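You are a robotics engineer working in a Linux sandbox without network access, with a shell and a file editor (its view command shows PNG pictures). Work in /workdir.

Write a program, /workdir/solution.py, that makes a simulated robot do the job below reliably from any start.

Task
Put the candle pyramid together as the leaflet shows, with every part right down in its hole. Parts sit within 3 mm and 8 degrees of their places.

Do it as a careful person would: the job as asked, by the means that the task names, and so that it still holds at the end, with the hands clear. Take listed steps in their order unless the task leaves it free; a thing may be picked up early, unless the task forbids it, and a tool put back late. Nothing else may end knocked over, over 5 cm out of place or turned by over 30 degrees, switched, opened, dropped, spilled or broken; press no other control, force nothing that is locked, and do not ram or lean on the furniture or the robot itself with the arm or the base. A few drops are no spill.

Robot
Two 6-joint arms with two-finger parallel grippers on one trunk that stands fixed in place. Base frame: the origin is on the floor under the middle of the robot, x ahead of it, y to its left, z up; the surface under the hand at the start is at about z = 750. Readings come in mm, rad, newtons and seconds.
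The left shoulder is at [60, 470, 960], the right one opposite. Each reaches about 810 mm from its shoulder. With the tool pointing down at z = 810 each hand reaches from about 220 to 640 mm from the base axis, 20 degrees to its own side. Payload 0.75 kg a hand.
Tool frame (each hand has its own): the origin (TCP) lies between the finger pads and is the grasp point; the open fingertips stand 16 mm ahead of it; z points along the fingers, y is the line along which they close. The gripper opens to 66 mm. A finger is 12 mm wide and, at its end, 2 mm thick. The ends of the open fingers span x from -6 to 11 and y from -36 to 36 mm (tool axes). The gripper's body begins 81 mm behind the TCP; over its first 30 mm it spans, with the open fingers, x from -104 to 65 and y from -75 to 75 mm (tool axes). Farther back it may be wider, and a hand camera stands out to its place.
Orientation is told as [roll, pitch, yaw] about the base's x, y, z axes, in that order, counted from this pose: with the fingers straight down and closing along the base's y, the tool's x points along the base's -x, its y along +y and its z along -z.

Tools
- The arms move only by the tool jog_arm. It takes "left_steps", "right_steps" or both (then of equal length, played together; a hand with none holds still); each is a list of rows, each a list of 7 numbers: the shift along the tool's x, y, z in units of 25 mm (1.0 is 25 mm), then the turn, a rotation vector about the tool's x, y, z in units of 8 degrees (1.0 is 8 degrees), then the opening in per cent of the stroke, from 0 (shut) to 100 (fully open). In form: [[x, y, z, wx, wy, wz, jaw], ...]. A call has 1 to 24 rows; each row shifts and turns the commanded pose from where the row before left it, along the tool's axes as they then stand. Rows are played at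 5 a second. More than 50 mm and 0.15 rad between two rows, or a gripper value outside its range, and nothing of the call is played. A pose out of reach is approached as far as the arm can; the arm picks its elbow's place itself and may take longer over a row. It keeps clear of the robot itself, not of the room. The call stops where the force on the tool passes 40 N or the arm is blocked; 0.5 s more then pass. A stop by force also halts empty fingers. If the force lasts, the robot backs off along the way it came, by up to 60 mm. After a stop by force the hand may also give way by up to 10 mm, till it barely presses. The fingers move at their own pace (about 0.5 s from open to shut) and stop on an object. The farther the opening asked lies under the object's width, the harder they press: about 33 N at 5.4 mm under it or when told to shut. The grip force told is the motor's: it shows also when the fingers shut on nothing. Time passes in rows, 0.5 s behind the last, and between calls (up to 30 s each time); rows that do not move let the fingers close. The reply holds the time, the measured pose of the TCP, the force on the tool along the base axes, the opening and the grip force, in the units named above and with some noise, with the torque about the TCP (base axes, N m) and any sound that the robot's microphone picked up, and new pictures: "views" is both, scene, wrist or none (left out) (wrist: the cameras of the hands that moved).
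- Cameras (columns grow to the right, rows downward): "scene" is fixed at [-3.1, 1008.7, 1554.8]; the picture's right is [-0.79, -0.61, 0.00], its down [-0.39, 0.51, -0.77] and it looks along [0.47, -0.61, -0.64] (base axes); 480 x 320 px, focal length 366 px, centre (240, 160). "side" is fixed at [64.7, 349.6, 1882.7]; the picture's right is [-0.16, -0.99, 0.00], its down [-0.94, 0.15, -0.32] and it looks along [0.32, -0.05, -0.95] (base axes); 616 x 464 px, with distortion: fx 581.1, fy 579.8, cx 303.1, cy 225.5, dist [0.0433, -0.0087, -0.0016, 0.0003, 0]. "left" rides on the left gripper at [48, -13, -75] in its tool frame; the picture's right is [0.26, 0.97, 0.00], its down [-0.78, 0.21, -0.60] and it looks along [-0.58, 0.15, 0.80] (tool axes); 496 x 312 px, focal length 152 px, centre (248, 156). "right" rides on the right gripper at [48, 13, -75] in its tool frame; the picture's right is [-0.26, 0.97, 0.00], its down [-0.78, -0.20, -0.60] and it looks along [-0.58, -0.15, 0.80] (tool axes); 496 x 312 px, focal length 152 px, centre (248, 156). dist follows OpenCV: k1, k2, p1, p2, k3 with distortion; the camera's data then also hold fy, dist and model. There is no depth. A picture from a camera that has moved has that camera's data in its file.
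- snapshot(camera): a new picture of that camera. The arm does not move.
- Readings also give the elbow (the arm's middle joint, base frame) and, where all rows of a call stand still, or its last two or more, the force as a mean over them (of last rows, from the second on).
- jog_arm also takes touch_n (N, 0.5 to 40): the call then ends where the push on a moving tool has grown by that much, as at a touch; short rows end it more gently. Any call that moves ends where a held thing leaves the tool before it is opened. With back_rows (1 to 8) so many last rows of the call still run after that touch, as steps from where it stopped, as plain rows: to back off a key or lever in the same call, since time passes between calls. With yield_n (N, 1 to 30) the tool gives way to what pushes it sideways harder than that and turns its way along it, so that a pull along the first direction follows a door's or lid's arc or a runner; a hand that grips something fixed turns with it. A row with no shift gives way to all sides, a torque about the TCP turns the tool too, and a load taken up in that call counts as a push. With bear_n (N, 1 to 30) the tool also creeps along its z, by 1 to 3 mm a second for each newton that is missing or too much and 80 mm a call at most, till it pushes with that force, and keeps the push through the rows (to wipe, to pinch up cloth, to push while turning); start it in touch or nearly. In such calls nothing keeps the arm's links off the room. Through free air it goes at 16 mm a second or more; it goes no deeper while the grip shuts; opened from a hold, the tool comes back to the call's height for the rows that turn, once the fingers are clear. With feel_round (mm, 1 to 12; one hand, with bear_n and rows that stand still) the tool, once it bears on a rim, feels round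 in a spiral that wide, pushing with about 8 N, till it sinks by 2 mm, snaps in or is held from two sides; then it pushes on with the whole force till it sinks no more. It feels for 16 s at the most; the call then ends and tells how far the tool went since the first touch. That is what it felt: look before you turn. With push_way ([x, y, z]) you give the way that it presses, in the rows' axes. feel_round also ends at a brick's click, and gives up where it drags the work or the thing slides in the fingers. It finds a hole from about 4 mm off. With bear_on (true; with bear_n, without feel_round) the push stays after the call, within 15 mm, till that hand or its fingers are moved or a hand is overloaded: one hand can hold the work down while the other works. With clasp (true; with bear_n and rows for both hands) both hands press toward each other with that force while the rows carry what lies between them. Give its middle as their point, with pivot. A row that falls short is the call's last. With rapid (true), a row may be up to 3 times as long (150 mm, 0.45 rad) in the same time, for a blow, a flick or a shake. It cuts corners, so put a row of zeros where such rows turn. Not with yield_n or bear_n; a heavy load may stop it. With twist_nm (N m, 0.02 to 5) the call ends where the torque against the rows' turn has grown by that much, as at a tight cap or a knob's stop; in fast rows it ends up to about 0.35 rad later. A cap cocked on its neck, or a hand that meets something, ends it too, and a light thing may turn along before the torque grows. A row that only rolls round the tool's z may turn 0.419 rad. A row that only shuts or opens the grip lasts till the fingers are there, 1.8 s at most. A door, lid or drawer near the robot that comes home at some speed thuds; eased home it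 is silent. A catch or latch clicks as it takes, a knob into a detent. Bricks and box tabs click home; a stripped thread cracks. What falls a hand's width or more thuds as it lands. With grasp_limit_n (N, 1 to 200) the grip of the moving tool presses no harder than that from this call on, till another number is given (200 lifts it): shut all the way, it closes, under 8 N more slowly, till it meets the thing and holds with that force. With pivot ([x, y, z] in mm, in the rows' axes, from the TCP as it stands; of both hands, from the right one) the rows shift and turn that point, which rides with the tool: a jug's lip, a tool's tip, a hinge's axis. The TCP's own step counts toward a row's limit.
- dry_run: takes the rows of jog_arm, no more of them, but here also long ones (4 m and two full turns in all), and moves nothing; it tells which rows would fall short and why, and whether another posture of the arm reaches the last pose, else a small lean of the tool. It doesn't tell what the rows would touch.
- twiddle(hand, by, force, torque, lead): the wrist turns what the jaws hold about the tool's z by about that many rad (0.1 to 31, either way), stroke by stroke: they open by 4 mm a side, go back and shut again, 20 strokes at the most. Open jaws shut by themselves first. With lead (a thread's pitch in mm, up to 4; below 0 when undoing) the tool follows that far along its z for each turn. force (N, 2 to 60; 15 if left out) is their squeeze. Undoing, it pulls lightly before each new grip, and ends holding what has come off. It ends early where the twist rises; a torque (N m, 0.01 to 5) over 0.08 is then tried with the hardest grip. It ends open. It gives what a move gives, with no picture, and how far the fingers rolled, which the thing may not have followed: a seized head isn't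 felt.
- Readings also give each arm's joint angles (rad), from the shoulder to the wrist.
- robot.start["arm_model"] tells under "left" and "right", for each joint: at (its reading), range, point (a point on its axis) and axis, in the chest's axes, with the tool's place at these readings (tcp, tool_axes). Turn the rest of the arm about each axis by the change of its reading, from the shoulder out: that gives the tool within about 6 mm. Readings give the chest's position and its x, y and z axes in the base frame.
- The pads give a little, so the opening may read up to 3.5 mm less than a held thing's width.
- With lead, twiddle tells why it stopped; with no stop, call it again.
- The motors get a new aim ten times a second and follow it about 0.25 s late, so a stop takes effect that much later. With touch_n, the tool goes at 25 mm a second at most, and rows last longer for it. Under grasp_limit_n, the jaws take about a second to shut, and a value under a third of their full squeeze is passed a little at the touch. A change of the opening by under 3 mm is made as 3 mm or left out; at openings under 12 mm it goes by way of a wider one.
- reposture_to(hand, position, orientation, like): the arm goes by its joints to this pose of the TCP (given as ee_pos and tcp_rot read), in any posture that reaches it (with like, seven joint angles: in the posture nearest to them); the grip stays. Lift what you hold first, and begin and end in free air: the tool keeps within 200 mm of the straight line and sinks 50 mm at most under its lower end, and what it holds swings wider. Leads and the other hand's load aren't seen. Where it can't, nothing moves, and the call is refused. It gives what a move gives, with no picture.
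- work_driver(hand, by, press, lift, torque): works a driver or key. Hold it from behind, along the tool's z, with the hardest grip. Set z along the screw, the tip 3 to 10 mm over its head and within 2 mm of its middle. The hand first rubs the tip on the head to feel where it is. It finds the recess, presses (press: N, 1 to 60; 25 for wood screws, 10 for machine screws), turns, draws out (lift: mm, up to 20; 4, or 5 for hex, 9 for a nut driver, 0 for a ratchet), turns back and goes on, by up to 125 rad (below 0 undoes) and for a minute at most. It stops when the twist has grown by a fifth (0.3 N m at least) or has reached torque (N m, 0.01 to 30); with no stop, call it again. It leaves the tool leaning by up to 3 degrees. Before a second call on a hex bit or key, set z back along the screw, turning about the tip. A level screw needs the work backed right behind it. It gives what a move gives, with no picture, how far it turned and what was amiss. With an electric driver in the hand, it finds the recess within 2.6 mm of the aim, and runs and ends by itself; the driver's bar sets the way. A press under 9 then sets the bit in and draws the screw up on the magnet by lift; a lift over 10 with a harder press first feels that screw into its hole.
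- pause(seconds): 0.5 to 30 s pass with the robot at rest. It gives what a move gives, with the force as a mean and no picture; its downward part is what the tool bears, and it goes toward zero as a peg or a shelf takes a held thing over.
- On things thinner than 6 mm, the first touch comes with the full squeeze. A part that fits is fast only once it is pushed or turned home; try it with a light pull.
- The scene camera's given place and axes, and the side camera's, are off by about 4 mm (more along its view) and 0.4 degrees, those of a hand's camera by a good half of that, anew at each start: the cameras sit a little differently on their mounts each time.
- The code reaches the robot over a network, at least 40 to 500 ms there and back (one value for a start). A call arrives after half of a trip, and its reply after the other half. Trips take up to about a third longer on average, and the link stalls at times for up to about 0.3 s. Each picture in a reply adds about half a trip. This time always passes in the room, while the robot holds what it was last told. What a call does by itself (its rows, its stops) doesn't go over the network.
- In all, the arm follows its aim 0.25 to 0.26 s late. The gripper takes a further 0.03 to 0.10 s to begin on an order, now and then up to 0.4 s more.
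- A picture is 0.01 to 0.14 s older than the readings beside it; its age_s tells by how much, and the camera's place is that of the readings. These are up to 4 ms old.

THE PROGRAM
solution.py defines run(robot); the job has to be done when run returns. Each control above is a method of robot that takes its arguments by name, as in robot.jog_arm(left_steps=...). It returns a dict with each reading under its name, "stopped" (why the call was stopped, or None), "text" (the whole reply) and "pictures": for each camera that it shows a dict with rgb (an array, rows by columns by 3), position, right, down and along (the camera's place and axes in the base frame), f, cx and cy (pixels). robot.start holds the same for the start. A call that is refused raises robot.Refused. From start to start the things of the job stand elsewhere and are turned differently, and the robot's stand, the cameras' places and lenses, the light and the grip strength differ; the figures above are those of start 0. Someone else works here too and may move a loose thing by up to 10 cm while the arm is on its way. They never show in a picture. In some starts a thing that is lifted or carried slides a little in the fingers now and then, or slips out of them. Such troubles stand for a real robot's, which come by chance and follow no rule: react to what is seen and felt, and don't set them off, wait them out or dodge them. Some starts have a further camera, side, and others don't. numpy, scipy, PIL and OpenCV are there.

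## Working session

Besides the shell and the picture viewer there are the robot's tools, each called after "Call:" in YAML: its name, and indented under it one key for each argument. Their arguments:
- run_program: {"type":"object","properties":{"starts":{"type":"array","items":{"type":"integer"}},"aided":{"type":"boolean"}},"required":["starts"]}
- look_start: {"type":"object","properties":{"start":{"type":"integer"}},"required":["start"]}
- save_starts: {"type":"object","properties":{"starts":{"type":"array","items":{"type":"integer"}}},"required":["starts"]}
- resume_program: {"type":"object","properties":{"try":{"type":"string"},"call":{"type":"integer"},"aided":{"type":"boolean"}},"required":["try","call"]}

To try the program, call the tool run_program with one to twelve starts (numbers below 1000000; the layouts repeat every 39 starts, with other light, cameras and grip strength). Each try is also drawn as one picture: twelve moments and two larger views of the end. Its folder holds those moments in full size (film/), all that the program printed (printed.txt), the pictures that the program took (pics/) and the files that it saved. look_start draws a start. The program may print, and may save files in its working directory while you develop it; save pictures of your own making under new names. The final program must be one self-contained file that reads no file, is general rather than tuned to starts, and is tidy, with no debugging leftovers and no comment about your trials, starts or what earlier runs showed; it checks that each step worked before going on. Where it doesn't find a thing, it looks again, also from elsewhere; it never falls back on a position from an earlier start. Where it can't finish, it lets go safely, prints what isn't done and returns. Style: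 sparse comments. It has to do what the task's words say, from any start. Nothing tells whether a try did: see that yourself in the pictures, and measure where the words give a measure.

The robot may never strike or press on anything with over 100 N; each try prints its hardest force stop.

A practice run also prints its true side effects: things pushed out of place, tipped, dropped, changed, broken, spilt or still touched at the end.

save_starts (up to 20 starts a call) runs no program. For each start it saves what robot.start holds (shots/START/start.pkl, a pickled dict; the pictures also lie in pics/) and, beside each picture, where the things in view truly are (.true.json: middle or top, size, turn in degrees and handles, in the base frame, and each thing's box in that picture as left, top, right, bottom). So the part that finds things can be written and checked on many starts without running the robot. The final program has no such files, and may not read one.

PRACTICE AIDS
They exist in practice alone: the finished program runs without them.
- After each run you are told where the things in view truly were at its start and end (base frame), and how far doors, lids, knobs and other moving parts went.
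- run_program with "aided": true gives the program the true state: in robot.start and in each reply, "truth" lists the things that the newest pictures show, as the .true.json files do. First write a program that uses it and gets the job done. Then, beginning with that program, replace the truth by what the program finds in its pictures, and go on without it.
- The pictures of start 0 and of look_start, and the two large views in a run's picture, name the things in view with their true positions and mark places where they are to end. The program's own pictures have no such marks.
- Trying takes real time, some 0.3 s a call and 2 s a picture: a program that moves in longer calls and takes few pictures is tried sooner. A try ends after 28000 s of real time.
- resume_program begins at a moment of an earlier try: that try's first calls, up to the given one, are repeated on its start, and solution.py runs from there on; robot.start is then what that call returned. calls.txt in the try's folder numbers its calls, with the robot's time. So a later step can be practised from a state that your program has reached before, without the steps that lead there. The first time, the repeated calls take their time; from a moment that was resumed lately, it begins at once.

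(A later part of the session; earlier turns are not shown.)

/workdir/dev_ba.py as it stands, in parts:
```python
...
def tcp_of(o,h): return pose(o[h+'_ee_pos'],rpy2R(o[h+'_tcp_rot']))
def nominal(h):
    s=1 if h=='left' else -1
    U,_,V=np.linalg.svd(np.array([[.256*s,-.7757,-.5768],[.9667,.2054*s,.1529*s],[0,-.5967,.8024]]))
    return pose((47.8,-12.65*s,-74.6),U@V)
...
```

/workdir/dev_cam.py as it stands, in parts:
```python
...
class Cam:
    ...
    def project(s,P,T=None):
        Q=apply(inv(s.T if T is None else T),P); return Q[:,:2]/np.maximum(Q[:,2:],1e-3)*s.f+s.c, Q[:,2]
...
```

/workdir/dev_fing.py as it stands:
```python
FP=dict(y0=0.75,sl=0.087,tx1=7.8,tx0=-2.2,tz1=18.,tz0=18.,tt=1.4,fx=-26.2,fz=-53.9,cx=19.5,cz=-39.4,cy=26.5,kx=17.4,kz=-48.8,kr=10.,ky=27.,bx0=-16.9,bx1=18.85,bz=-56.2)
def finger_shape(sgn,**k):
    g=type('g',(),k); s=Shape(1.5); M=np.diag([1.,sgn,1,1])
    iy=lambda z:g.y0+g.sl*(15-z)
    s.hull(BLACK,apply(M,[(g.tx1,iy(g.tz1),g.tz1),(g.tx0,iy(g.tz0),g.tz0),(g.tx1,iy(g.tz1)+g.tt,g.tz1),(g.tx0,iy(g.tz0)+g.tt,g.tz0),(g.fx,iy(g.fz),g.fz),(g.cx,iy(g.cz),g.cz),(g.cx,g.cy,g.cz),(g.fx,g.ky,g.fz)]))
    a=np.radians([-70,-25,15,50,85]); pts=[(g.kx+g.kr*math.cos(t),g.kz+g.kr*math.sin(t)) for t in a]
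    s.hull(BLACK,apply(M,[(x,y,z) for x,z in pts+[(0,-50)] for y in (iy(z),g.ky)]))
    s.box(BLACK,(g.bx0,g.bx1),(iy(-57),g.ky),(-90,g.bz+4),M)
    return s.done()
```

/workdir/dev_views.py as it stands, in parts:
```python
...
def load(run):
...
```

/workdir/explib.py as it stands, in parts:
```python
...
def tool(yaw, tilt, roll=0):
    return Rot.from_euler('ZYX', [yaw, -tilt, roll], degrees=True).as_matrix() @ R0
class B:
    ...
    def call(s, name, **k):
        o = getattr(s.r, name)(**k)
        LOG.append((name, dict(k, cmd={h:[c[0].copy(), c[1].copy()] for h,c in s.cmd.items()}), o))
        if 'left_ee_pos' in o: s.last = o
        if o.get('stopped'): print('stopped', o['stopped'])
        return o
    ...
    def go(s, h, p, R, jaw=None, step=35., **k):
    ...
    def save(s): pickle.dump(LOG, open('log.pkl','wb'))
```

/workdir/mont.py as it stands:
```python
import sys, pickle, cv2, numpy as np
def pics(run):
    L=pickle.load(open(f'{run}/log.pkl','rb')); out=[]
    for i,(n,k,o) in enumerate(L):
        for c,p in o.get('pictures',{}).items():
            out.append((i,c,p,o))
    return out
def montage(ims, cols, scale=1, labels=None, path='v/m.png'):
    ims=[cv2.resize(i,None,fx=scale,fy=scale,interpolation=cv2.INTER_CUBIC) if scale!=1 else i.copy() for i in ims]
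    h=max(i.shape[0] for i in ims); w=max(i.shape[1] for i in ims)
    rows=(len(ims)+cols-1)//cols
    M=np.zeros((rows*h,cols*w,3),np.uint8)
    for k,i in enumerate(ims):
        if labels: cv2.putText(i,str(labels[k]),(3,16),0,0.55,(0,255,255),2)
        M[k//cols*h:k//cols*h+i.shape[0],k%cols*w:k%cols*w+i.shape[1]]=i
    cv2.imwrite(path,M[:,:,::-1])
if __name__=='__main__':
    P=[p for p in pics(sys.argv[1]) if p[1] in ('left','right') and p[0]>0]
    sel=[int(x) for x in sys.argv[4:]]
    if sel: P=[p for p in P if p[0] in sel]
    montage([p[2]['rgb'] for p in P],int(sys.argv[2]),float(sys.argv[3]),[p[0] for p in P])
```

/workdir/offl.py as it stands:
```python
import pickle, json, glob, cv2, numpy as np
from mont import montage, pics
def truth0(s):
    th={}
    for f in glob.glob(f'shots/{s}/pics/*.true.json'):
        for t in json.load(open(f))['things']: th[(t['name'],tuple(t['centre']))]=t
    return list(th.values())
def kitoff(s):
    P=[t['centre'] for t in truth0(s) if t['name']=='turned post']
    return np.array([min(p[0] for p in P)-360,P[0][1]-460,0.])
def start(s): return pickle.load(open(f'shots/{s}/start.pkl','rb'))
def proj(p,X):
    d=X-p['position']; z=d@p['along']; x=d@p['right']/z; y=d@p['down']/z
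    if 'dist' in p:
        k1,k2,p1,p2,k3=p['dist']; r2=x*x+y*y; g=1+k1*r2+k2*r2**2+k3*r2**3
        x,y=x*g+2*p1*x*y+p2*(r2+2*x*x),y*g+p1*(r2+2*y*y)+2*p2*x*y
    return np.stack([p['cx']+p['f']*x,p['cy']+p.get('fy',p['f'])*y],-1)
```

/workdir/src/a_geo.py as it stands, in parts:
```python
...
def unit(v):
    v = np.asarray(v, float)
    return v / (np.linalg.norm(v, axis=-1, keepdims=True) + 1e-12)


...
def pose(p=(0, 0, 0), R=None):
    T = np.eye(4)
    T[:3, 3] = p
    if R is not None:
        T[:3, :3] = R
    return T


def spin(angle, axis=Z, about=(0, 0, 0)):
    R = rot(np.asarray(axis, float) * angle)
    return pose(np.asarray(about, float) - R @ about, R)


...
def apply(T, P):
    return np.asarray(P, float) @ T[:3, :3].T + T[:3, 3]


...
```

View /workdir/v/m.png

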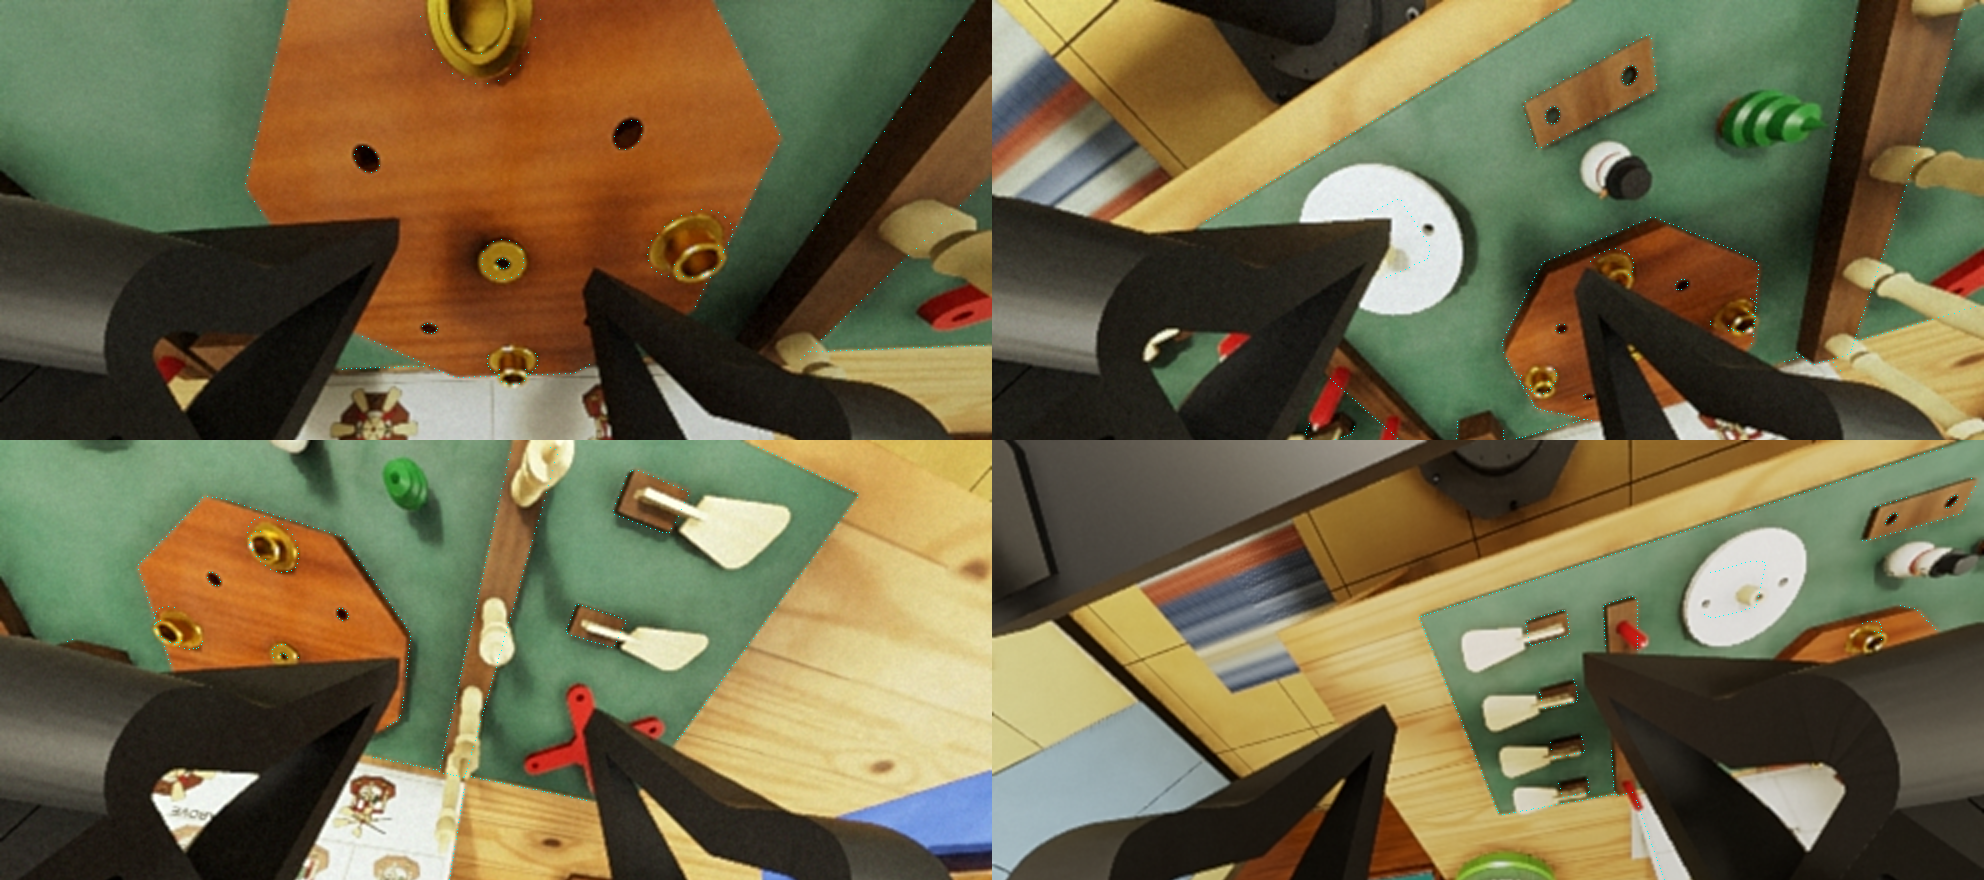

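```bash
cd /workdir; cat > dev_arm.py <<'EOF'
class Chain:
    def __init__(s,start,h):
        m=start['arm_model'][h]; k=[i for i,a in enumerate(m['axis']) if any(a)]; s.k=k
        C=pose(start['chest position'],np.array(start['chest axes']).T)
        s.at=np.array(m['at'])[k]; s.pt=apply(C,np.array(m['point'])[k]); s.ax=unit(np.array(m['axis'])[k]@C[:3,:3].T)
        U,_,V=np.linalg.svd(np.array(m['tool_axes']).T); s.M=C@pose(m['tcp'],U@V)
    def fk(s,q,jac=False):
        T=np.eye(4); A=[];P=[]
        for i in range(6):
            A.append(T[:3,:3]@s.ax[i]); P.append(apply(T,s.pt[i])); T=T@spin(q[i]-s.at[i],s.ax[i],s.pt[i])
        T=T@s.M
        if not jac: return T
        A=np.array(A);P=np.array(P)
        return T,np.vstack([np.cross(A,T[:3,3]-P).T,A.T]),A,P
    def ik(s,T,q):
        q=np.array(q,float); W=np.diag([1,1,1,200,200,200.])
        for _ in range(20):
            F,J,_,_=s.fk(q,True); J=W@J; q+=np.linalg.solve(J.T@J+1e-2*np.eye(6),J.T@W@gap(T,F))
        return q
EOF
cat > t3.py <<'EOF'
exec(open('dev_views.py').read()); exec(open('dev_arm.py').read())
np.set_printoptions(suppress=True,linewidth=200,precision=2)
KP,V,groups=pickle.load(open('v/ba1.pkl','rb'))
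for run in ['003_start22','005_start35','005_start16']:
    L=pickle.load(open(f'runs/{run}/log.pkl','rb')); ch=Chain(L[0][2],'left'); print(run,L[0][2]['chest position'])
    for c in [c for c in V if c['run'].endswith(run) and c['hand']=='left'][:16]:
        o=c['o']; q=np.array(o['left_joint angles'])[ch.k]; Tr=c['T0']@inv(nominal('left')); Tt=c['T']@inv(c['mount'])
        qr=ch.ik(Tr,q); qt=ch.ik(Tt,q)
        print(c['i'],q,'fk',gap(Tr,ch.fk(q))[:3],gap(Tr,tcp_of(o,'left'))[:3],'err',gap(Tt,Tr)*[1,1,1,57.3,57.3,57.3],'dq',(qt-qr)*57.3)
EOF
python3 t3.py
```

```text
003_start22 [-0.1, 0.0, 960.0]
0 [0.71 0.15 1.41 0.   1.6  0.71] fk [0.48 1.35 0.23] [0.26 0.73 0.18] err [ 2.76  5.77 -0.35  2.59  0.71  0.81] dq [-0.15  1.23 -1.53 -1.48  2.53  0.61]
1 [ 0.2  -0.01  1.79  0.01  1.37  0.2 ] fk [ 0.19  0.79 -0.17] [0.34 0.75 0.07] err [-0.66  2.28 -1.2   1.88  1.8   0.55] dq [ 0.49  1.22 -1.19 -1.48  2.12  1.34]
2 [0.43 0.27 1.55 0.01 1.32 0.09] fk [0.58 0.78 0.16] [ 0.15  0.67 -0.02] err [ 0.75  3.42 -0.29  2.32  1.54  0.5 ] dq [ 0.22  1.43 -2.02 -1.49  2.96  1.07]
3 [0.39 0.47 1.44 0.01 1.23 0.04] fk [ 0.2   0.93 -0.03] [-0.15  0.7  -0.02] err [0.94 3.   0.06 2.21 1.71 0.37] dq [ 0.2   1.55 -2.57 -1.44  3.45  1.03]
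4 [ 0.39  0.48  1.67 -0.    0.8   0.04] fk [0.1  0.86 0.08] [0.13 0.55 0.23] err [-0.99  2.08 -1.92  2.07  1.25  0.22] dq [ 0.45  0.87 -1.35 -2.04  2.45  1.78]
5 [ 0.35  0.33  2.1   0.07  0.21 -0.07] fk [-0.23  0.78  0.31] [-0.03  0.76  0.42] err [-1.91 -0.65 -4.85  1.47  1.72 -0.26] dq [ 0.53  0.84 -1.11 -4.1   2.36  3.88]
6 [0.39 0.17 1.93 0.01 1.06 0.38] fk [ 0.19  0.8  -0.02] [0.11 0.59 0.05] err [-0.46  3.54 -0.57  2.22  1.52  0.15] dq [ 0.32  1.08 -1.35 -1.66  2.53  1.3 ]
7 [0.51 0.19 2.05 0.01 0.88 0.5 ] fk [ 0.04  1.14 -0.06] [0.12 0.7  0.14] err [ 0.28  4.35 -0.88  2.38  1.41 -0.05] dq [ 0.15  1.09 -1.42 -1.77  2.71  1.2 ]
8 [0.33 0.11 2.16 0.01 0.87 0.32] fk [-0.24  0.66 -0.26] [0.35 0.63 0.19] err [-0.63  2.68 -0.79  2.04  1.69 -0.09] dq [ 0.44  1.12 -1.34 -1.76  2.49  1.48]
9 [0.71 0.19 1.87 0.   1.07 0.01] fk [0.19 0.49 0.05] [0.04 0.36 0.01] err [ 2.03  6.66 -1.21  2.5   0.63  0.23] dq [-0.18  0.87 -0.97 -1.67  2.2   0.81]
10 [0.81 0.38 1.78 0.   0.98 0.11] fk [-0.18  0.45 -0.  ] [-0.21  0.16  0.21] err [ 3.24  7.72 -0.84  2.23  0.59  0.13] dq [-0.52  0.68 -0.91 -1.32  2.25  0.32]
11 [ 0.85  0.22  2.14 -0.19  0.37  0.32] fk [0.31 0.43 0.74] [-0.07  0.59  0.32] err [ 3.17  6.52 -4.54  1.84  0.6   0.06] dq [-0.71  0.74 -0.56 -0.47  1.58 -0.59]
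12 [ 0.81  0.38  1.52 -0.01  1.06  0.02] fk [-0.12  0.27  0.14] [-0.18  0.45  0.04] err [ 2.09  6.41 -2.18  2.27  0.42  0.43] dq [-0.17  0.71 -0.89 -1.45  2.13  0.7 ]
13 [ 0.82  0.52  1.46 -0.02  0.81  0.05] fk [-0.35  0.68  0.43] [-0.25  0.56  0.32] err [ 2.57  5.97 -3.19  2.01  0.7   0.2 ] dq [-0.35  0.78 -1.13 -0.97  2.31  0.2 ]
14 [ 0.55  0.33  1.33  0.02  1.16 -0.07] fk [-0.17  0.57  0.29] [-0.29  0.17  0.29] err [ 1.05  4.63 -3.55  1.93  1.28  0.63] dq [-0.07  1.15 -1.49 -1.21  2.43  0.72]
15 [ 0.58  0.52  1.14  0.02  0.88 -0.04] fk [-0.07  1.05 -0.8 ] [-0.18  0.87  0.32] err [ 0.5   2.81 -4.28  1.86  1.46  0.46] dq [ 0.05  1.26 -2.11 -1.19  3.1   0.78]
005_start35 [0.0, 0.0, 959.9]
0 [0.87 0.07 1.41 0.   1.68 0.86] fk [ 0.32 -0.06  0.54] [ 0.47 -0.32  0.48] err [ 3.26  5.58  0.91  1.04  1.77 -0.67] dq [-1.25  0.95 -1.34  0.58  2.34 -1.85]
11 [ 0.74  0.24  1.41  0.1   1.13 -0.92] fk [ 0.5  -0.51  0.17] [ 0.46 -0.26  0.33] err [-3.71  5.59 -2.79  0.79  0.64 -0.55] dq [-0.24 -0.58  1.13  0.11  0.53 -0.79]
12 [ 0.17  0.12  1.73 -0.25  1.01  0.17] fk [-0.12  0.47 -0.12] [ 0.38 -0.31  0.37] err [-1.48  1.65 -3.    0.48  1.79  0.04] dq [-0.11  0.85 -0.87  0.11  1.79 -0.57]
13 [-0.3   0.08  1.83  0.29  1.13 -0.32] fk [-0.   -0.16 -0.15] [ 0.28 -0.39  0.46] err [-1.67 -3.6  -1.98 -0.39  1.03 -0.85] dq [ 0.38  0.42 -0.21 -0.01  0.99 -0.22]
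14 [0.88 0.36 1.23 0.28 1.23 0.21] fk [ 0.56 -0.16 -0.04] [ 0.22 -0.57  0.32] err [ 0.31  7.2  -2.16  0.69  0.88 -0.95] dq [-0.82 -0.2   0.54  0.69  1.21 -1.58]
15 [ 0.28 -0.09  1.86  0.15  1.2  -2.03] fk [-0.   -0.57  0.16] [ 0.33 -0.42  0.36] err [-0.    3.01 -1.23 -0.06  1.84 -0.66] dq [-0.89  1.04 -1.06  0.73  2.01 -1.43]
16 [ 0.46  0.18  1.47 -0.04  1.49 -0.32] fk [ 0.4  -0.59  0.34] [ 0.3  -0.65  0.21] err [-1.52  3.76 -0.39  0.5   1.58 -0.57] dq [-0.49  0.52 -0.64  0.24  1.71 -1.15]
17 [ 0.21 -0.16  1.84 -0.09  1.36  1.48] fk [0.01 0.01 0.01] [ 0.26 -0.38  0.28] err [-1.49  0.9  -1.48  0.24  1.96 -0.39] dq [-0.23  0.96 -0.84  0.25  1.79 -0.81]
18 [ 0.82  0.12  1.64 -0.23  1.55 -0.06] fk [ 0.39 -0.18 -0.27] [ 0.32 -0.52 -0.03] err [-1.42  5.59 -1.71  1.13  0.94 -0.18] dq [-0.35  0.04  0.46 -0.18  0.82 -0.72]
19 [-0.3   0.59  1.02  0.26  1.7   1.12] fk [0.21 0.09 0.5 ] [ 0.14 -0.39  0.17] err [ 2.94 -3.53  0.15 -0.44  2.34 -1.25] dq [ 0.65  2.85 -4.73 -0.19  4.27  0.51]
20 [-0.25  0.13  1.61  0.21  1.26 -0.15] fk [ 0.41 -0.16  0.67] [ 0.3  -0.21  0.33] err [-2.66 -2.77 -2.76 -0.34  1.13 -0.83] dq [ 0.21  0.32  0.01  0.08  0.96 -0.45]
21 [ 0.43 -0.09  1.84 -0.26  1.35  1.01] fk [ 0.46 -0.24  0.59] [ 0.28 -0.38  0.44] err [-2.14  2.01 -2.12  0.82  1.71 -0.09] dq [-0.14  0.72 -0.42  0.05  1.49 -0.63]
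22 [ 0.15 -0.33  2.18  0.31  0.98 -0.25] fk [-0.08 -0.36  0.28] [ 0.31 -0.25  0.11] err [-2.54  1.5  -2.9  -0.07  1.2  -0.89] dq [-0.66  0.46 -0.03  0.63  1.19 -1.5 ]
23 [ 0.34  0.08  1.83  0.23  0.91 -0.35] fk [-0.09 -0.13 -0.13] [ 0.07 -0.34  0.33] err [-1.78  3.62 -2.61  0.1   1.41 -0.77] dq [-0.76  0.46 -0.32  0.77  1.56 -1.55]
24 [ 0.48  0.18  1.47 -0.04  1.08 -0.21] fk [ 0.13 -0.29 -0.09] [ 0.26 -0.51  0.21] err [-1.6   5.46 -3.26  0.49  1.4  -0.45] dq [-0.75  0.17 -0.    0.75  1.25 -1.42]
25 [-0.01 -0.17  2.08  0.27  0.86 -1.16] fk [ 0.15 -0.59  0.35] [ 0.28 -0.36  0.26] err [-1.6  -0.24 -2.72 -0.1   1.31 -0.9 ] dq [-0.23  0.66 -0.46  0.35  1.37 -0.99]
005_start16 [-0.0, -0.1, 960.0]
0 [0.7  0.1  1.48 0.   1.58 0.7 ] fk [-0.51  0.69 -0.38] [-0.4   0.44  0.02] err [-1.04  0.73  0.73 -0.31 -0.02  1.94] dq [-0.12 -0.4   0.37  0.26 -0.19  1.81]
11 [-0.11  0.1   1.73 -0.23  0.96  0.3 ] fk [-1.28  0.94  0.03] [-0.82  0.49 -0.28] err [-2.94  0.67 -4.01 -0.99 -1.58  1.56] dq [-0.42 -0.92  2.2   0.4  -2.49  1.73]
12 [-0.19  0.47  1.05  0.1   1.47  0.19] fk [-0.61  0.81 -0.46] [-0.54  0.48  0.01] err [-4.02 -3.55 -2.24 -0.06 -0.83  1.78] dq [ 0.36 -1.95  3.68 -0.1  -2.74  1.88]
13 [ 0.64  0.23  1.45 -0.21  1.59 -0.48] fk [-0.72  0.52 -0.49] [-0.69  0.09 -0.08] err [-0.99  0.55 -0.2  -0.62 -0.52  1.95] dq [-0.17 -0.47  0.61  0.4  -0.55  1.91]
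14 [ 0.55  0.2   1.69  0.02  0.84 -0.37] fk [-0.67  0.85  0.47] [-0.61  0.33  0.13] err [-0.42  0.1   0.2  -1.13  0.52  2.02] dq [-0.14 -0.17  0.25  0.52 -0.25  1.87]
15 [ 0.26 -0.2   2.02 -0.08  0.97  0.21] fk [-1.07  0.51  0.09] [-1.2   0.56 -0.14] err [-0.69  0.04 -1.04 -1.03 -0.24  1.95] dq [-0.11 -0.28  0.56  0.24 -0.65  1.97]
16 [-0.35 -0.01  1.89  0.24  1.27 -0.05] fk [-0.88  1.06  0.53] [-0.63  0.51  0.1 ] err [-0.2  -1.54 -2.12 -0.25 -0.13  2.11] dq [ 0.07 -0.32  0.85  0.38 -1.03  1.88]
17 [-0.02  0.41  1.18 -0.13  1.73 -0.18] fk [-0.58  0.35  0.14] [-0.63  0.25  0.04] err [-0.51 -0.45 -2.12  0.02 -0.45  2.04] dq [-0.1  -0.26  0.76  0.36 -0.71  2.07]
18 [ 0.5   0.19  1.46 -0.14  1.38 -0.16] fk [-0.71  1.01  0.3 ] [-0.71  0.69  0.26] err [-2.52  0.49 -0.47 -0.94 -0.53  2.08] dq [-0.04 -0.88  1.32  0.29 -1.06  2.21]
19 [ 0.72  0.63  0.97 -0.19  1.4  -0.71] fk [-0.58  0.51  0.66] [-0.52  0.29 -0.06] err [-0.54  0.91  0.28 -1.18  0.15  1.97] dq [-0.29 -0.54  0.84  0.71 -0.65  1.83]
20 [-0.14  0.03  1.75  0.14  1.44  0.42] fk [-0.83  0.73  0.7 ] [-0.83  0.62  0.14] err [-0.22 -0.75 -1.79 -0.11 -0.01  2.09] dq [-0.02 -0.18  0.58  0.26 -0.68  1.94]
21 [ 0.12  0.02  1.72 -0.05  1.4   1.62] fk [-0.67  0.43 -0.18] [-0.69  0.45  0.25] err [ 1.38  0.87  0.67 -0.54  0.33  2.31] dq [-0.5   0.45 -0.69  0.61  0.59  1.68]
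22 [ 0.73  0.18  1.45  0.02  1.37 -0.52] fk [-0.87  0.53  0.65] [-0.62  0.32  0.17] err [-1.15  1.11 -0.22 -0.84  0.28  2.05] dq [-0.26 -0.58  0.88  0.56 -0.7   1.75]
23 [-0.08  0.54  0.92  0.14  1.86 -0.22] fk [-0.78  0.41  0.24] [-0.58  0.46 -0.04] err [-0.54  0.4  -1.92 -0.14  0.11  1.9 ] dq [-0.24 -0.33  0.95  0.43 -0.73  1.65]
24 [ 0.94  0.6   0.93 -0.07  1.47 -0.34] fk [-0.65  0.1   0.45] [-0.48  0.56  0.28] err [-1.31  1.3  -1.19 -1.02  0.01  2.04] dq [-0.09 -1.16  2.28  0.32 -1.81  2.09]
25 [ 0.6   0.59  1.   -0.01  1.63 -0.52] fk [-0.12  0.42 -0.16] [-0.46  0.1  -0.09] err [-0.92  0.58  0.49 -0.48 -0.05  2.01] dq [-0.19 -0.55  0.83  0.49 -0.59  1.81]
```

```bash
cd /workdir; cat >> dev_views.py <<'EOF'
def restore(path):
    KP_,D,groups=pickle.load(open(path,'rb')); V=[]
    for d in D:
        c=Cam.__new__(Cam); c.__dict__.update(d); V.append(c)
    return KP_,V,groups
def rectify(cam,o,a,b,ra,rb,sc):
    """plane through o, a to the right, b up"""
    us=np.arange(ra[0],ra[1],1/sc); vs=np.arange(rb[1],rb[0],-1/sc)
    W=o+us[None,:,None]*a+vs[:,None,None]*b; uv=cam.project(W.reshape(-1,3))[0].reshape(len(vs),len(us),2).astype(np.float32)
    im=cv2.remap(cam.rgb,uv[...,0],uv[...,1],cv2.INTER_CUBIC)
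    im=(255*(im/255.)**0.75).astype(np.uint8)
    for v in range(int(np.ceil(rb[0]/5))*5,int(rb[1]),5):
        r=int((rb[1]-v)*sc)
        if v%10==0: cv2.putText(im,str(v),(0,r+4),0,0.38,(0,0,255),1)
        for u in range(int(np.ceil(ra[0]/5))*5,int(ra[1]),5): cv2.circle(im,(int((u-ra[0])*sc),r),1,(0,0,255) if u%10==0 and v%10==0 else (0,200,255),-1) if u%10==0 or v%10==0 else None
    cv2.line(im,(int(-ra[0]*sc),0),(int(-ra[0]*sc),10),(255,0,255),1)
    return im
def sideview(cam,o,ax,ra,rb,sc):
    a=unit(np.cross(ax,cam.T[:3,3]-o)); return rectify(cam,np.array(o,float),a,np.array(ax,float),ra,rb,sc)
def visible(cam,P):
    uv,z=cam.project(np.array(P,float)); u=np.round(uv).astype(int)
    if (z<10).any() or (u<0).any() or (u[:,0]>=cam.w).any() or (u[:,1]>=cam.h).any(): return False
    return not cam.mask[u[:,1],u[:,0]].any()
EOF
cat explib.py > solution.py; cat >> solution.py <<'EOF'
def run(robot):
    b = B(robot)
    def view(h,target,az,el,dist,row=75):
        tilt=90-el-37+np.degrees(np.arctan((156-row)/151.5))
        d=np.array([np.cos(np.radians(az))*np.cos(np.radians(el)),np.sin(np.radians(az))*np.cos(np.radians(el)),-np.sin(np.radians(el))])
        R=tool(az,tilt)
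        p=np.array(target)-dist*d-R@np.array([48,-13 if h=='left' else 13,-75])
        return p,R
    try:
        for j in (100,60,25):
            b.call('jog_arm',left_steps=[[0,0,0,0,0,0,j]]*4,right_steps=[[0,0,0,0,0,0,j]]*4,views='wrist')
        b.jaw={'left':100,'right':100}
        seq=[('left',[(400,330,1000),0,20]),('left',[(350,420,960),0,20]),('left',[(300,400,880),0,35]),('left',[(345,405,880),25,30]),('left',[(330,400,830),0,20]),('left',[(300,380,830),0,35]),
             ('left',[(330,340,850),-20,35]),('left',[(345,345,855),-30,20]),('left',[(330,240,850),-40,35]),('left',[(345,165,840),-40,40]),('left',[(330,190,815),-40,30]),
             ('left',[(385,170,860),-50,45]),('left',[(420,90,845),-45,40]),('left',[(440,40,860),-50,35]),('left',[(500,200,900),-35,35]),('left',[(530,160,900),-35,40]),('left',[(540,160,960),-35,45]),('left',[(585,115,975),-35,35]),
             ('left',[(400,330,1020),0,20]),('left',[(330,600,1000),10,20]),('left',[(335,575,820),0,25]),('left',[(425,580,820),0,30]),('left',[(415,560,815),10,10]),('left',[(410,575,830),50,25]),('left',[(570,610,830),10,0]),('left',[(560,610,810),10,30]),('left',[(400,600,1000),0,0])]
        for h,(p,yaw,tilt) in seq: b.go(h,p,tool(yaw,tilt),views='wrist')
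        b.go('left',(300,470,1100),tool(0,0))
        for p,yaw,tilt in [((330,-100,950),40,10),((335,-60,820),30,25),((425,-60,820),30,25),((430,-50,815),0,10),((430,-40,820),80,20),((510,-50,825),50,30),((430,-40,900),60,30)]: b.go('right',p,tool(yaw,tilt),views='wrist')
    finally:
        b.save()
EOF
```

```text
(no output)
```

Call:
run_program:
  starts: [22]
  aided: true

```text
start 22: the program ran to its end; ended at 89 s after 38 calls; force stops 0; side effects: none; picture: runs/006_start22/film.png
truly, at the start (base frame, mm): snow disc middle [355.0, 155.0, 787.0], turned -90.0 degrees; wooden fir middle [380.0, 382.0, 794.0], turned -167.0 degrees; wooden snowman middle [370.0, 302.0, 793.0], turned 32.0 degrees; turned post middle [360.0, 460.0, 838.0], turned -90.0 degrees; pyramid candle middle [360.0, 45.0, 797.0], turned -90.0 degrees; turned post middle [440.0, 460.0, 838.0], turned -90.0 degrees; pyramid candle middle [440.0, 45.0, 797.0], turned -90.0 degrees; turned post middle [520.0, 460.0, 838.0], turned -90.0 degrees; pyramid candle middle [520.0, 45.0, 797.0], turned -90.0 degrees; turned post middle [600.0, 460.0, 838.0], turned -90.0 degrees; pyramid candle middle [600.0, 45.0, 797.0], turned -90.0 degrees; cross frame middle [553.0, 608.0, 767.0], turned 81.0 degrees; hub shaft middle [589.0, 113.0, 848.0], turned -90.0 degrees; wooden vane middle [340.0, 594.0, 777.0], turned 90.0 degrees; wooden vane middle [430.0, 594.0, 777.0], turned 90.0 degrees; wooden vane middle [340.0, -75.0, 777.0], turned -90.0 degrees
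truly, at the end (base frame, mm): snow disc middle [378.0, 171.0, 787.0], turned -94.0 degrees; wooden fir middle [461.0, 420.0, 774.0], turned 86.0 degrees; wooden snowman middle [429.0, 364.0, 775.0], turned -58.0 degrees; turned post middle [403.0, 476.0, 838.0], turned -92.0 degrees; pyramid candle middle [375.0, 61.0, 797.0], turned -94.0 degrees; turned post middle [482.0, 470.0, 838.0], turned -94.0 degrees; pyramid candle middle [455.0, 56.0, 797.0], turned -94.0 degrees; turned post middle [562.0, 465.0, 838.0], turned -94.0 degrees; pyramid candle middle [535.0, 51.0, 797.0], turned -94.0 degrees; turned post middle [643.0, 459.0, 838.0], turned -94.0 degrees; pyramid candle middle [615.0, 46.0, 797.0], turned -94.0 degrees; cross frame middle [604.0, 610.0, 767.0], turned 77.0 degrees; hub shaft middle [607.0, 115.0, 848.0], turned -94.0 degrees; wooden vane middle [392.0, 611.0, 777.0], turned 86.0 degrees; wooden vane middle [482.0, 605.0, 777.0], turned 86.0 degrees; wooden vane middle [348.0, -56.0, 777.0], turned -94.0 degrees
```

```bash
cd /workdir; python3 - <<'EOF'
import pickle, numpy as np
np.set_printoptions(suppress=True,linewidth=200,precision=1)
L=pickle.load(open('runs/006_start22/log.pkl','rb'))
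for i,(n,k,o) in enumerate(L[:16]):
    P=[t['centre'] for t in o['truth'] if t['name']=='turned post'][:1]+[t['centre'] for t in o['truth'] if 'wooden s' in t['name']]
    print(i,o['time'],k.get('cmd',{}).get('left',[None])[0],o['left_ee_pos'],o['left_force'],P,[l for l in o['text'].split('\n') if 'sound' in l or 'heard' in l])
EOF
python3 mont.py runs/006_start22 4 1 5 6 7 8 9 10 11 12
```

```text
0 0.0 None [362.2, 208.8, 1051.9] [-0.1, -0.5, 1.0] [[360.0, 460.0, 838.0], [370.0, 302.0, 793.0]] []
1 1.6 [ 362.2  208.8 1051.9] [361.7, 209.1, 1051.9] [-1.1, 0.0, -0.1] [[360.0, 460.0, 838.0], [370.0, 302.0, 793.0]] []
2 3.9 [ 362.2  208.8 1051.9] [362.0, 208.7, 1052.0] [0.4, 0.2, -1.1] [[360.0, 460.0, 838.0], [370.0, 302.0, 793.0]] []
3 6.3 [ 362.2  208.8 1051.9] [361.7, 209.1, 1052.0] [0.0, -0.1, -0.4] [[360.0, 460.0, 838.0], [370.0, 302.0, 793.0]] []
4 8.8 [ 400.  330. 1000.] [399.1, 326.4, 998.1] [0.9, -1.4, -0.2] [[360.0, 460.0, 838.0], [370.0, 302.0, 793.0]] []
5 11.2 [350. 420. 960.] [349.7, 416.7, 958.5] [2.4, -0.4, 0.8] [[360.0, 460.0, 838.0], [370.0, 302.0, 793.0]] []
6 13.4 [300. 400. 880.] [303.7, 398.5, 883.0] [0.2, 0.8, 1.2] [[360.0, 460.0, 838.0], [370.0, 302.0, 793.0]] []
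7 15.8 [345. 405. 880.] [343.1, 403.3, 879.6] [-1.2, 0.1, -0.5] [[360.0, 460.0, 838.0], [370.0, 302.0, 793.0]] []
8 18.1 [330. 400. 830.] [333.6, 395.4, 833.7] [-0.3, -0.1, 1.0] [[360.0, 460.0, 838.0], [370.0, 302.0, 793.0]] []
9 20.4 [300. 380. 830.] [301.9, 378.1, 829.9] [1.6, -0.7, -0.6] [[360.0, 460.0, 838.0], [370.0, 302.0, 793.0]] []
10 22.6 [330. 340. 850.] [327.4, 338.7, 849.0] [-1.2, -1.1, 0.0] [[360.0, 460.0, 838.0], [370.0, 302.0, 793.0]] []
11 24.0 [345. 345. 855.] [328.9, 339.6, 849.3] [-1.8, -0.8, 0.2] [[360.0, 460.0, 838.0], [370.0, 302.0, 793.0]] []
12 26.4 [330. 240. 850.] [333.7, 236.8, 856.1] [-0.6, 1.0, 0.5] [[360.0, 460.0, 838.0], [370.0, 302.0, 793.0]] []
13 28.6 [345. 165. 840.] [362.7, 166.2, 859.2] [-0.3, 2.5, 1.3] [[360.0, 460.0, 838.0], [370.0, 302.0, 793.0]] []
14 30.6 [330. 190. 815.] [350.1, 180.9, 831.9] [-0.5, -0.6, 0.1] [[360.0, 460.0, 838.0], [370.0, 302.0, 793.0]] []
15 32.7 [385. 170. 860.] [392.5, 176.3, 877.8] [0.4, -0.6, -0.8] [[360.0, 460.0, 838.0], [370.0, 302.0, 793.0]] []
```

View /workdir/v/m.png

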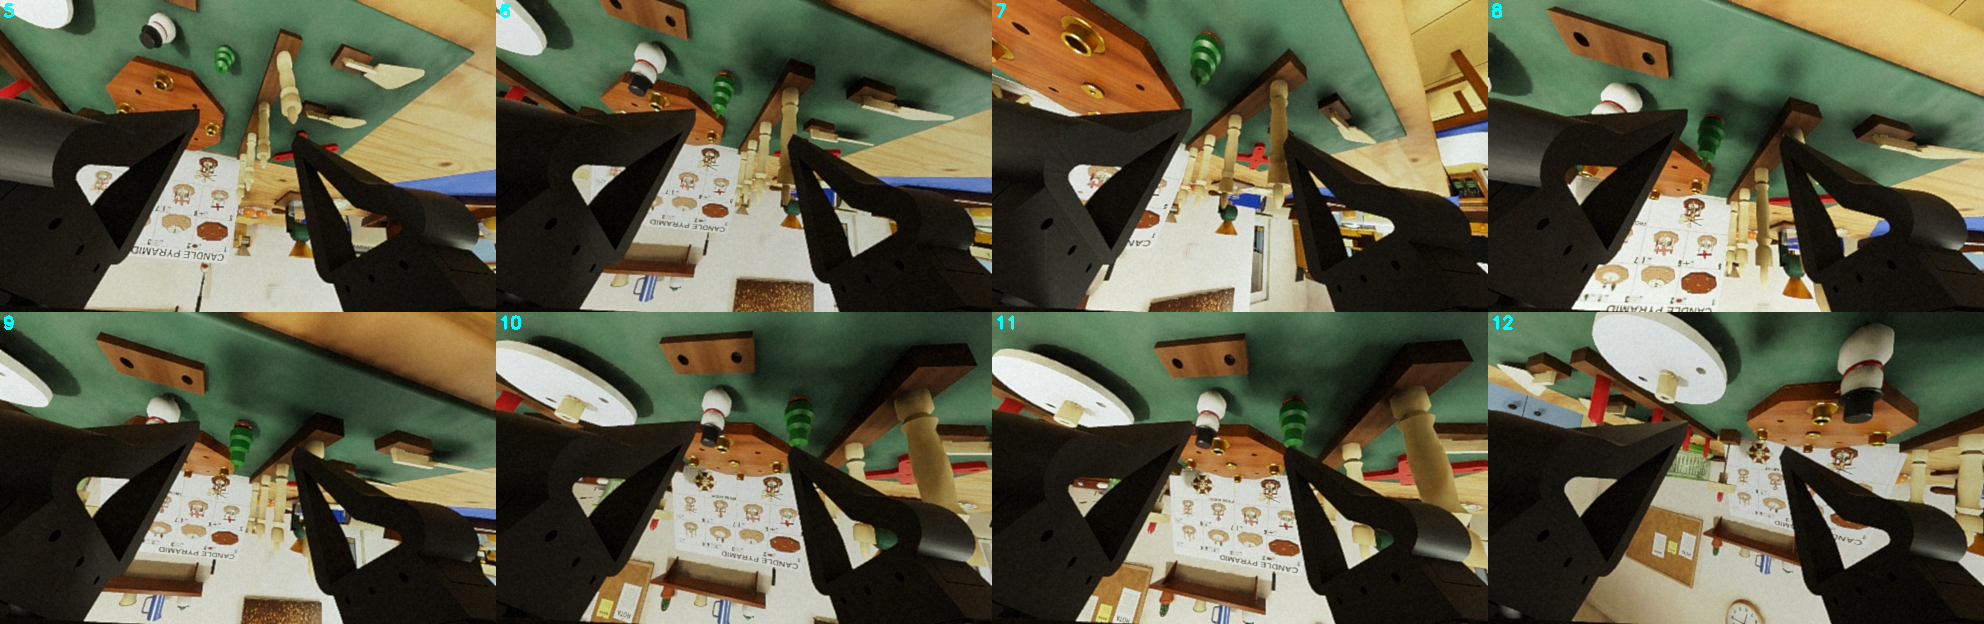

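```bash
cd /workdir; cat runs/006_start22/printed.txt; python3 - <<'EOF'
import pickle, numpy as np
np.set_printoptions(suppress=True,linewidth=200,precision=1)
L=pickle.load(open('runs/006_start22/log.pkl','rb'))
print([l for l in L[11][2]['text'].split('\n') if not l.startswith(('right_','chest'))], L[10][2]['left_joint angles'])
for i,(n,k,o) in enumerate(L):
    if i<15 or i>31: continue
    P=[t['centre'] for t in o['truth'] if t['name']=='turned post'][:1]+[t['centre'] for t in o['truth'] if 'wooden s' in t['name']]
    print(i,o['time'],k.get('cmd',{}).get('left',[None])[0],o['left_ee_pos'],o['left_force'],P,[l for l in o['text'].split('\n') if not l.startswith(('left','right','chest','time'))])
EOF
```

```text
['time: 24.0', 'left_ee_pos: [328.9, 339.6, 849.3]', 'left_tcp_rot: [-0.005, -0.598, -0.366]', 'left_force: [-1.8, -0.8, 0.2]', 'left_moment: [0.02, -0.05, 0.02]', 'left_gripper_width: 65.9', 'left_finger_force: 0.1', 'left_joint angles: [0.497, -0.124, 0.0, 2.683, -1.737, 0.068, 1.843]', 'left_elbow: [78.9, 460.0, 1265.3]', "left hand out of reach, approached as far as the arm can: row 1 (row 1: the arm can't take that pose from this posture; short by 4.0 mm and 0.087 rad)", "left joints allow a turn about the tool's z of: [5.061, -1.396]"] [0.522, -0.122, 0.0, 2.693, -1.906, 0.103, 2.047]
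15 32.7 [385. 170. 860.] [392.5, 176.3, 877.8] [0.4, -0.6, -0.8] [[360.0, 460.0, 838.0], [370.0, 302.0, 793.0]] []
16 34.9 [420.  90. 845.] [444.0, 105.5, 886.5] [-1.1, 1.8, 0.2] [[360.0, 460.0, 838.0], [370.0, 302.0, 793.0]] []
17 37.1 [440.  40. 860.] [466.8, 60.7, 911.4] [-1.4, 1.2, 0.6] [[360.0, 460.0, 838.0], [370.0, 302.0, 793.0]] []
18 39.8 [500. 200. 900.] [491.9, 227.2, 939.1] [1.7, -1.5, -1.0] [[360.0, 460.0, 838.0], [370.0, 302.0, 793.0]] []
19 41.8 [530. 160. 900.] [525.5, 199.7, 954.6] [-1.4, 1.2, 0.7] [[360.0, 460.0, 838.0], [370.0, 302.0, 793.0]] []
20 43.7 [540. 160. 960.] [520.7, 202.0, 1004.3] [1.5, -1.1, -0.7] [[360.0, 460.0, 838.0], [370.0, 302.0, 793.0]] []
21 45.9 [585. 115. 975.] [566.8, 170.2, 1042.5] [-3.0, 1.4, -0.5] [[360.0, 460.0, 838.0], [370.0, 302.0, 793.0]] []
22 49.2 [ 400.  330. 1020.] [349.7, 347.1, 1023.2] [1.5, -0.8, 0.1] [[360.0, 460.0, 838.0], [370.0, 302.0, 793.0]] []
23 52.4 [ 330.  600. 1000.] [245.1, 595.4, 952.6] [0.5, -0.5, 1.0] [[360.0, 460.0, 838.0], [370.0, 302.0, 793.0]] []
24 55.1 [335. 575. 820.] [296.1, 556.0, 785.8] [-0.3, -0.6, 1.0] [[360.0, 460.0, 838.0], [370.0, 302.0, 793.0]] []
25 57.3 [425. 580. 820.] [369.5, 577.1, 795.9] [-9.3, -1.1, -1.7] [[403.0, 475.0, 838.0], [435.0, 353.0, 775.0]] []
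26 59.6 [415. 560. 815.] [371.8, 555.3, 794.1] [-0.7, -0.5, -1.0] [[403.0, 475.0, 838.0], [429.0, 364.0, 775.0]] []
27 62.6 [410. 575. 830.] [365.2, 572.3, 807.4] [0.7, 0.6, -1.4] [[403.0, 475.0, 838.0], [429.0, 364.0, 775.0]] []
28 64.7 [570. 610. 830.] [389.4, 579.8, 814.7] [-1.3, -0.6, 1.0] [[403.0, 475.0, 838.0], [429.0, 364.0, 775.0]] []
29 66.0 [560. 610. 810.] [391.5, 582.5, 815.6] [0.0, 0.4, 0.0] [[403.0, 475.0, 838.0], [429.0, 364.0, 775.0]] []
30 67.9 [ 400.  600. 1000.] [365.2, 564.7, 853.6] [1.9, -0.4, -1.3] [[403.0, 475.0, 838.0], [429.0, 364.0, 775.0]] []
31 70.7 [ 300.  470. 1100.] [365.7, 396.4, 936.3] [-1.0, -0.1, -0.5] [[404.0, 474.0, 839.0], [429.0, 364.0, 775.0]] []
```

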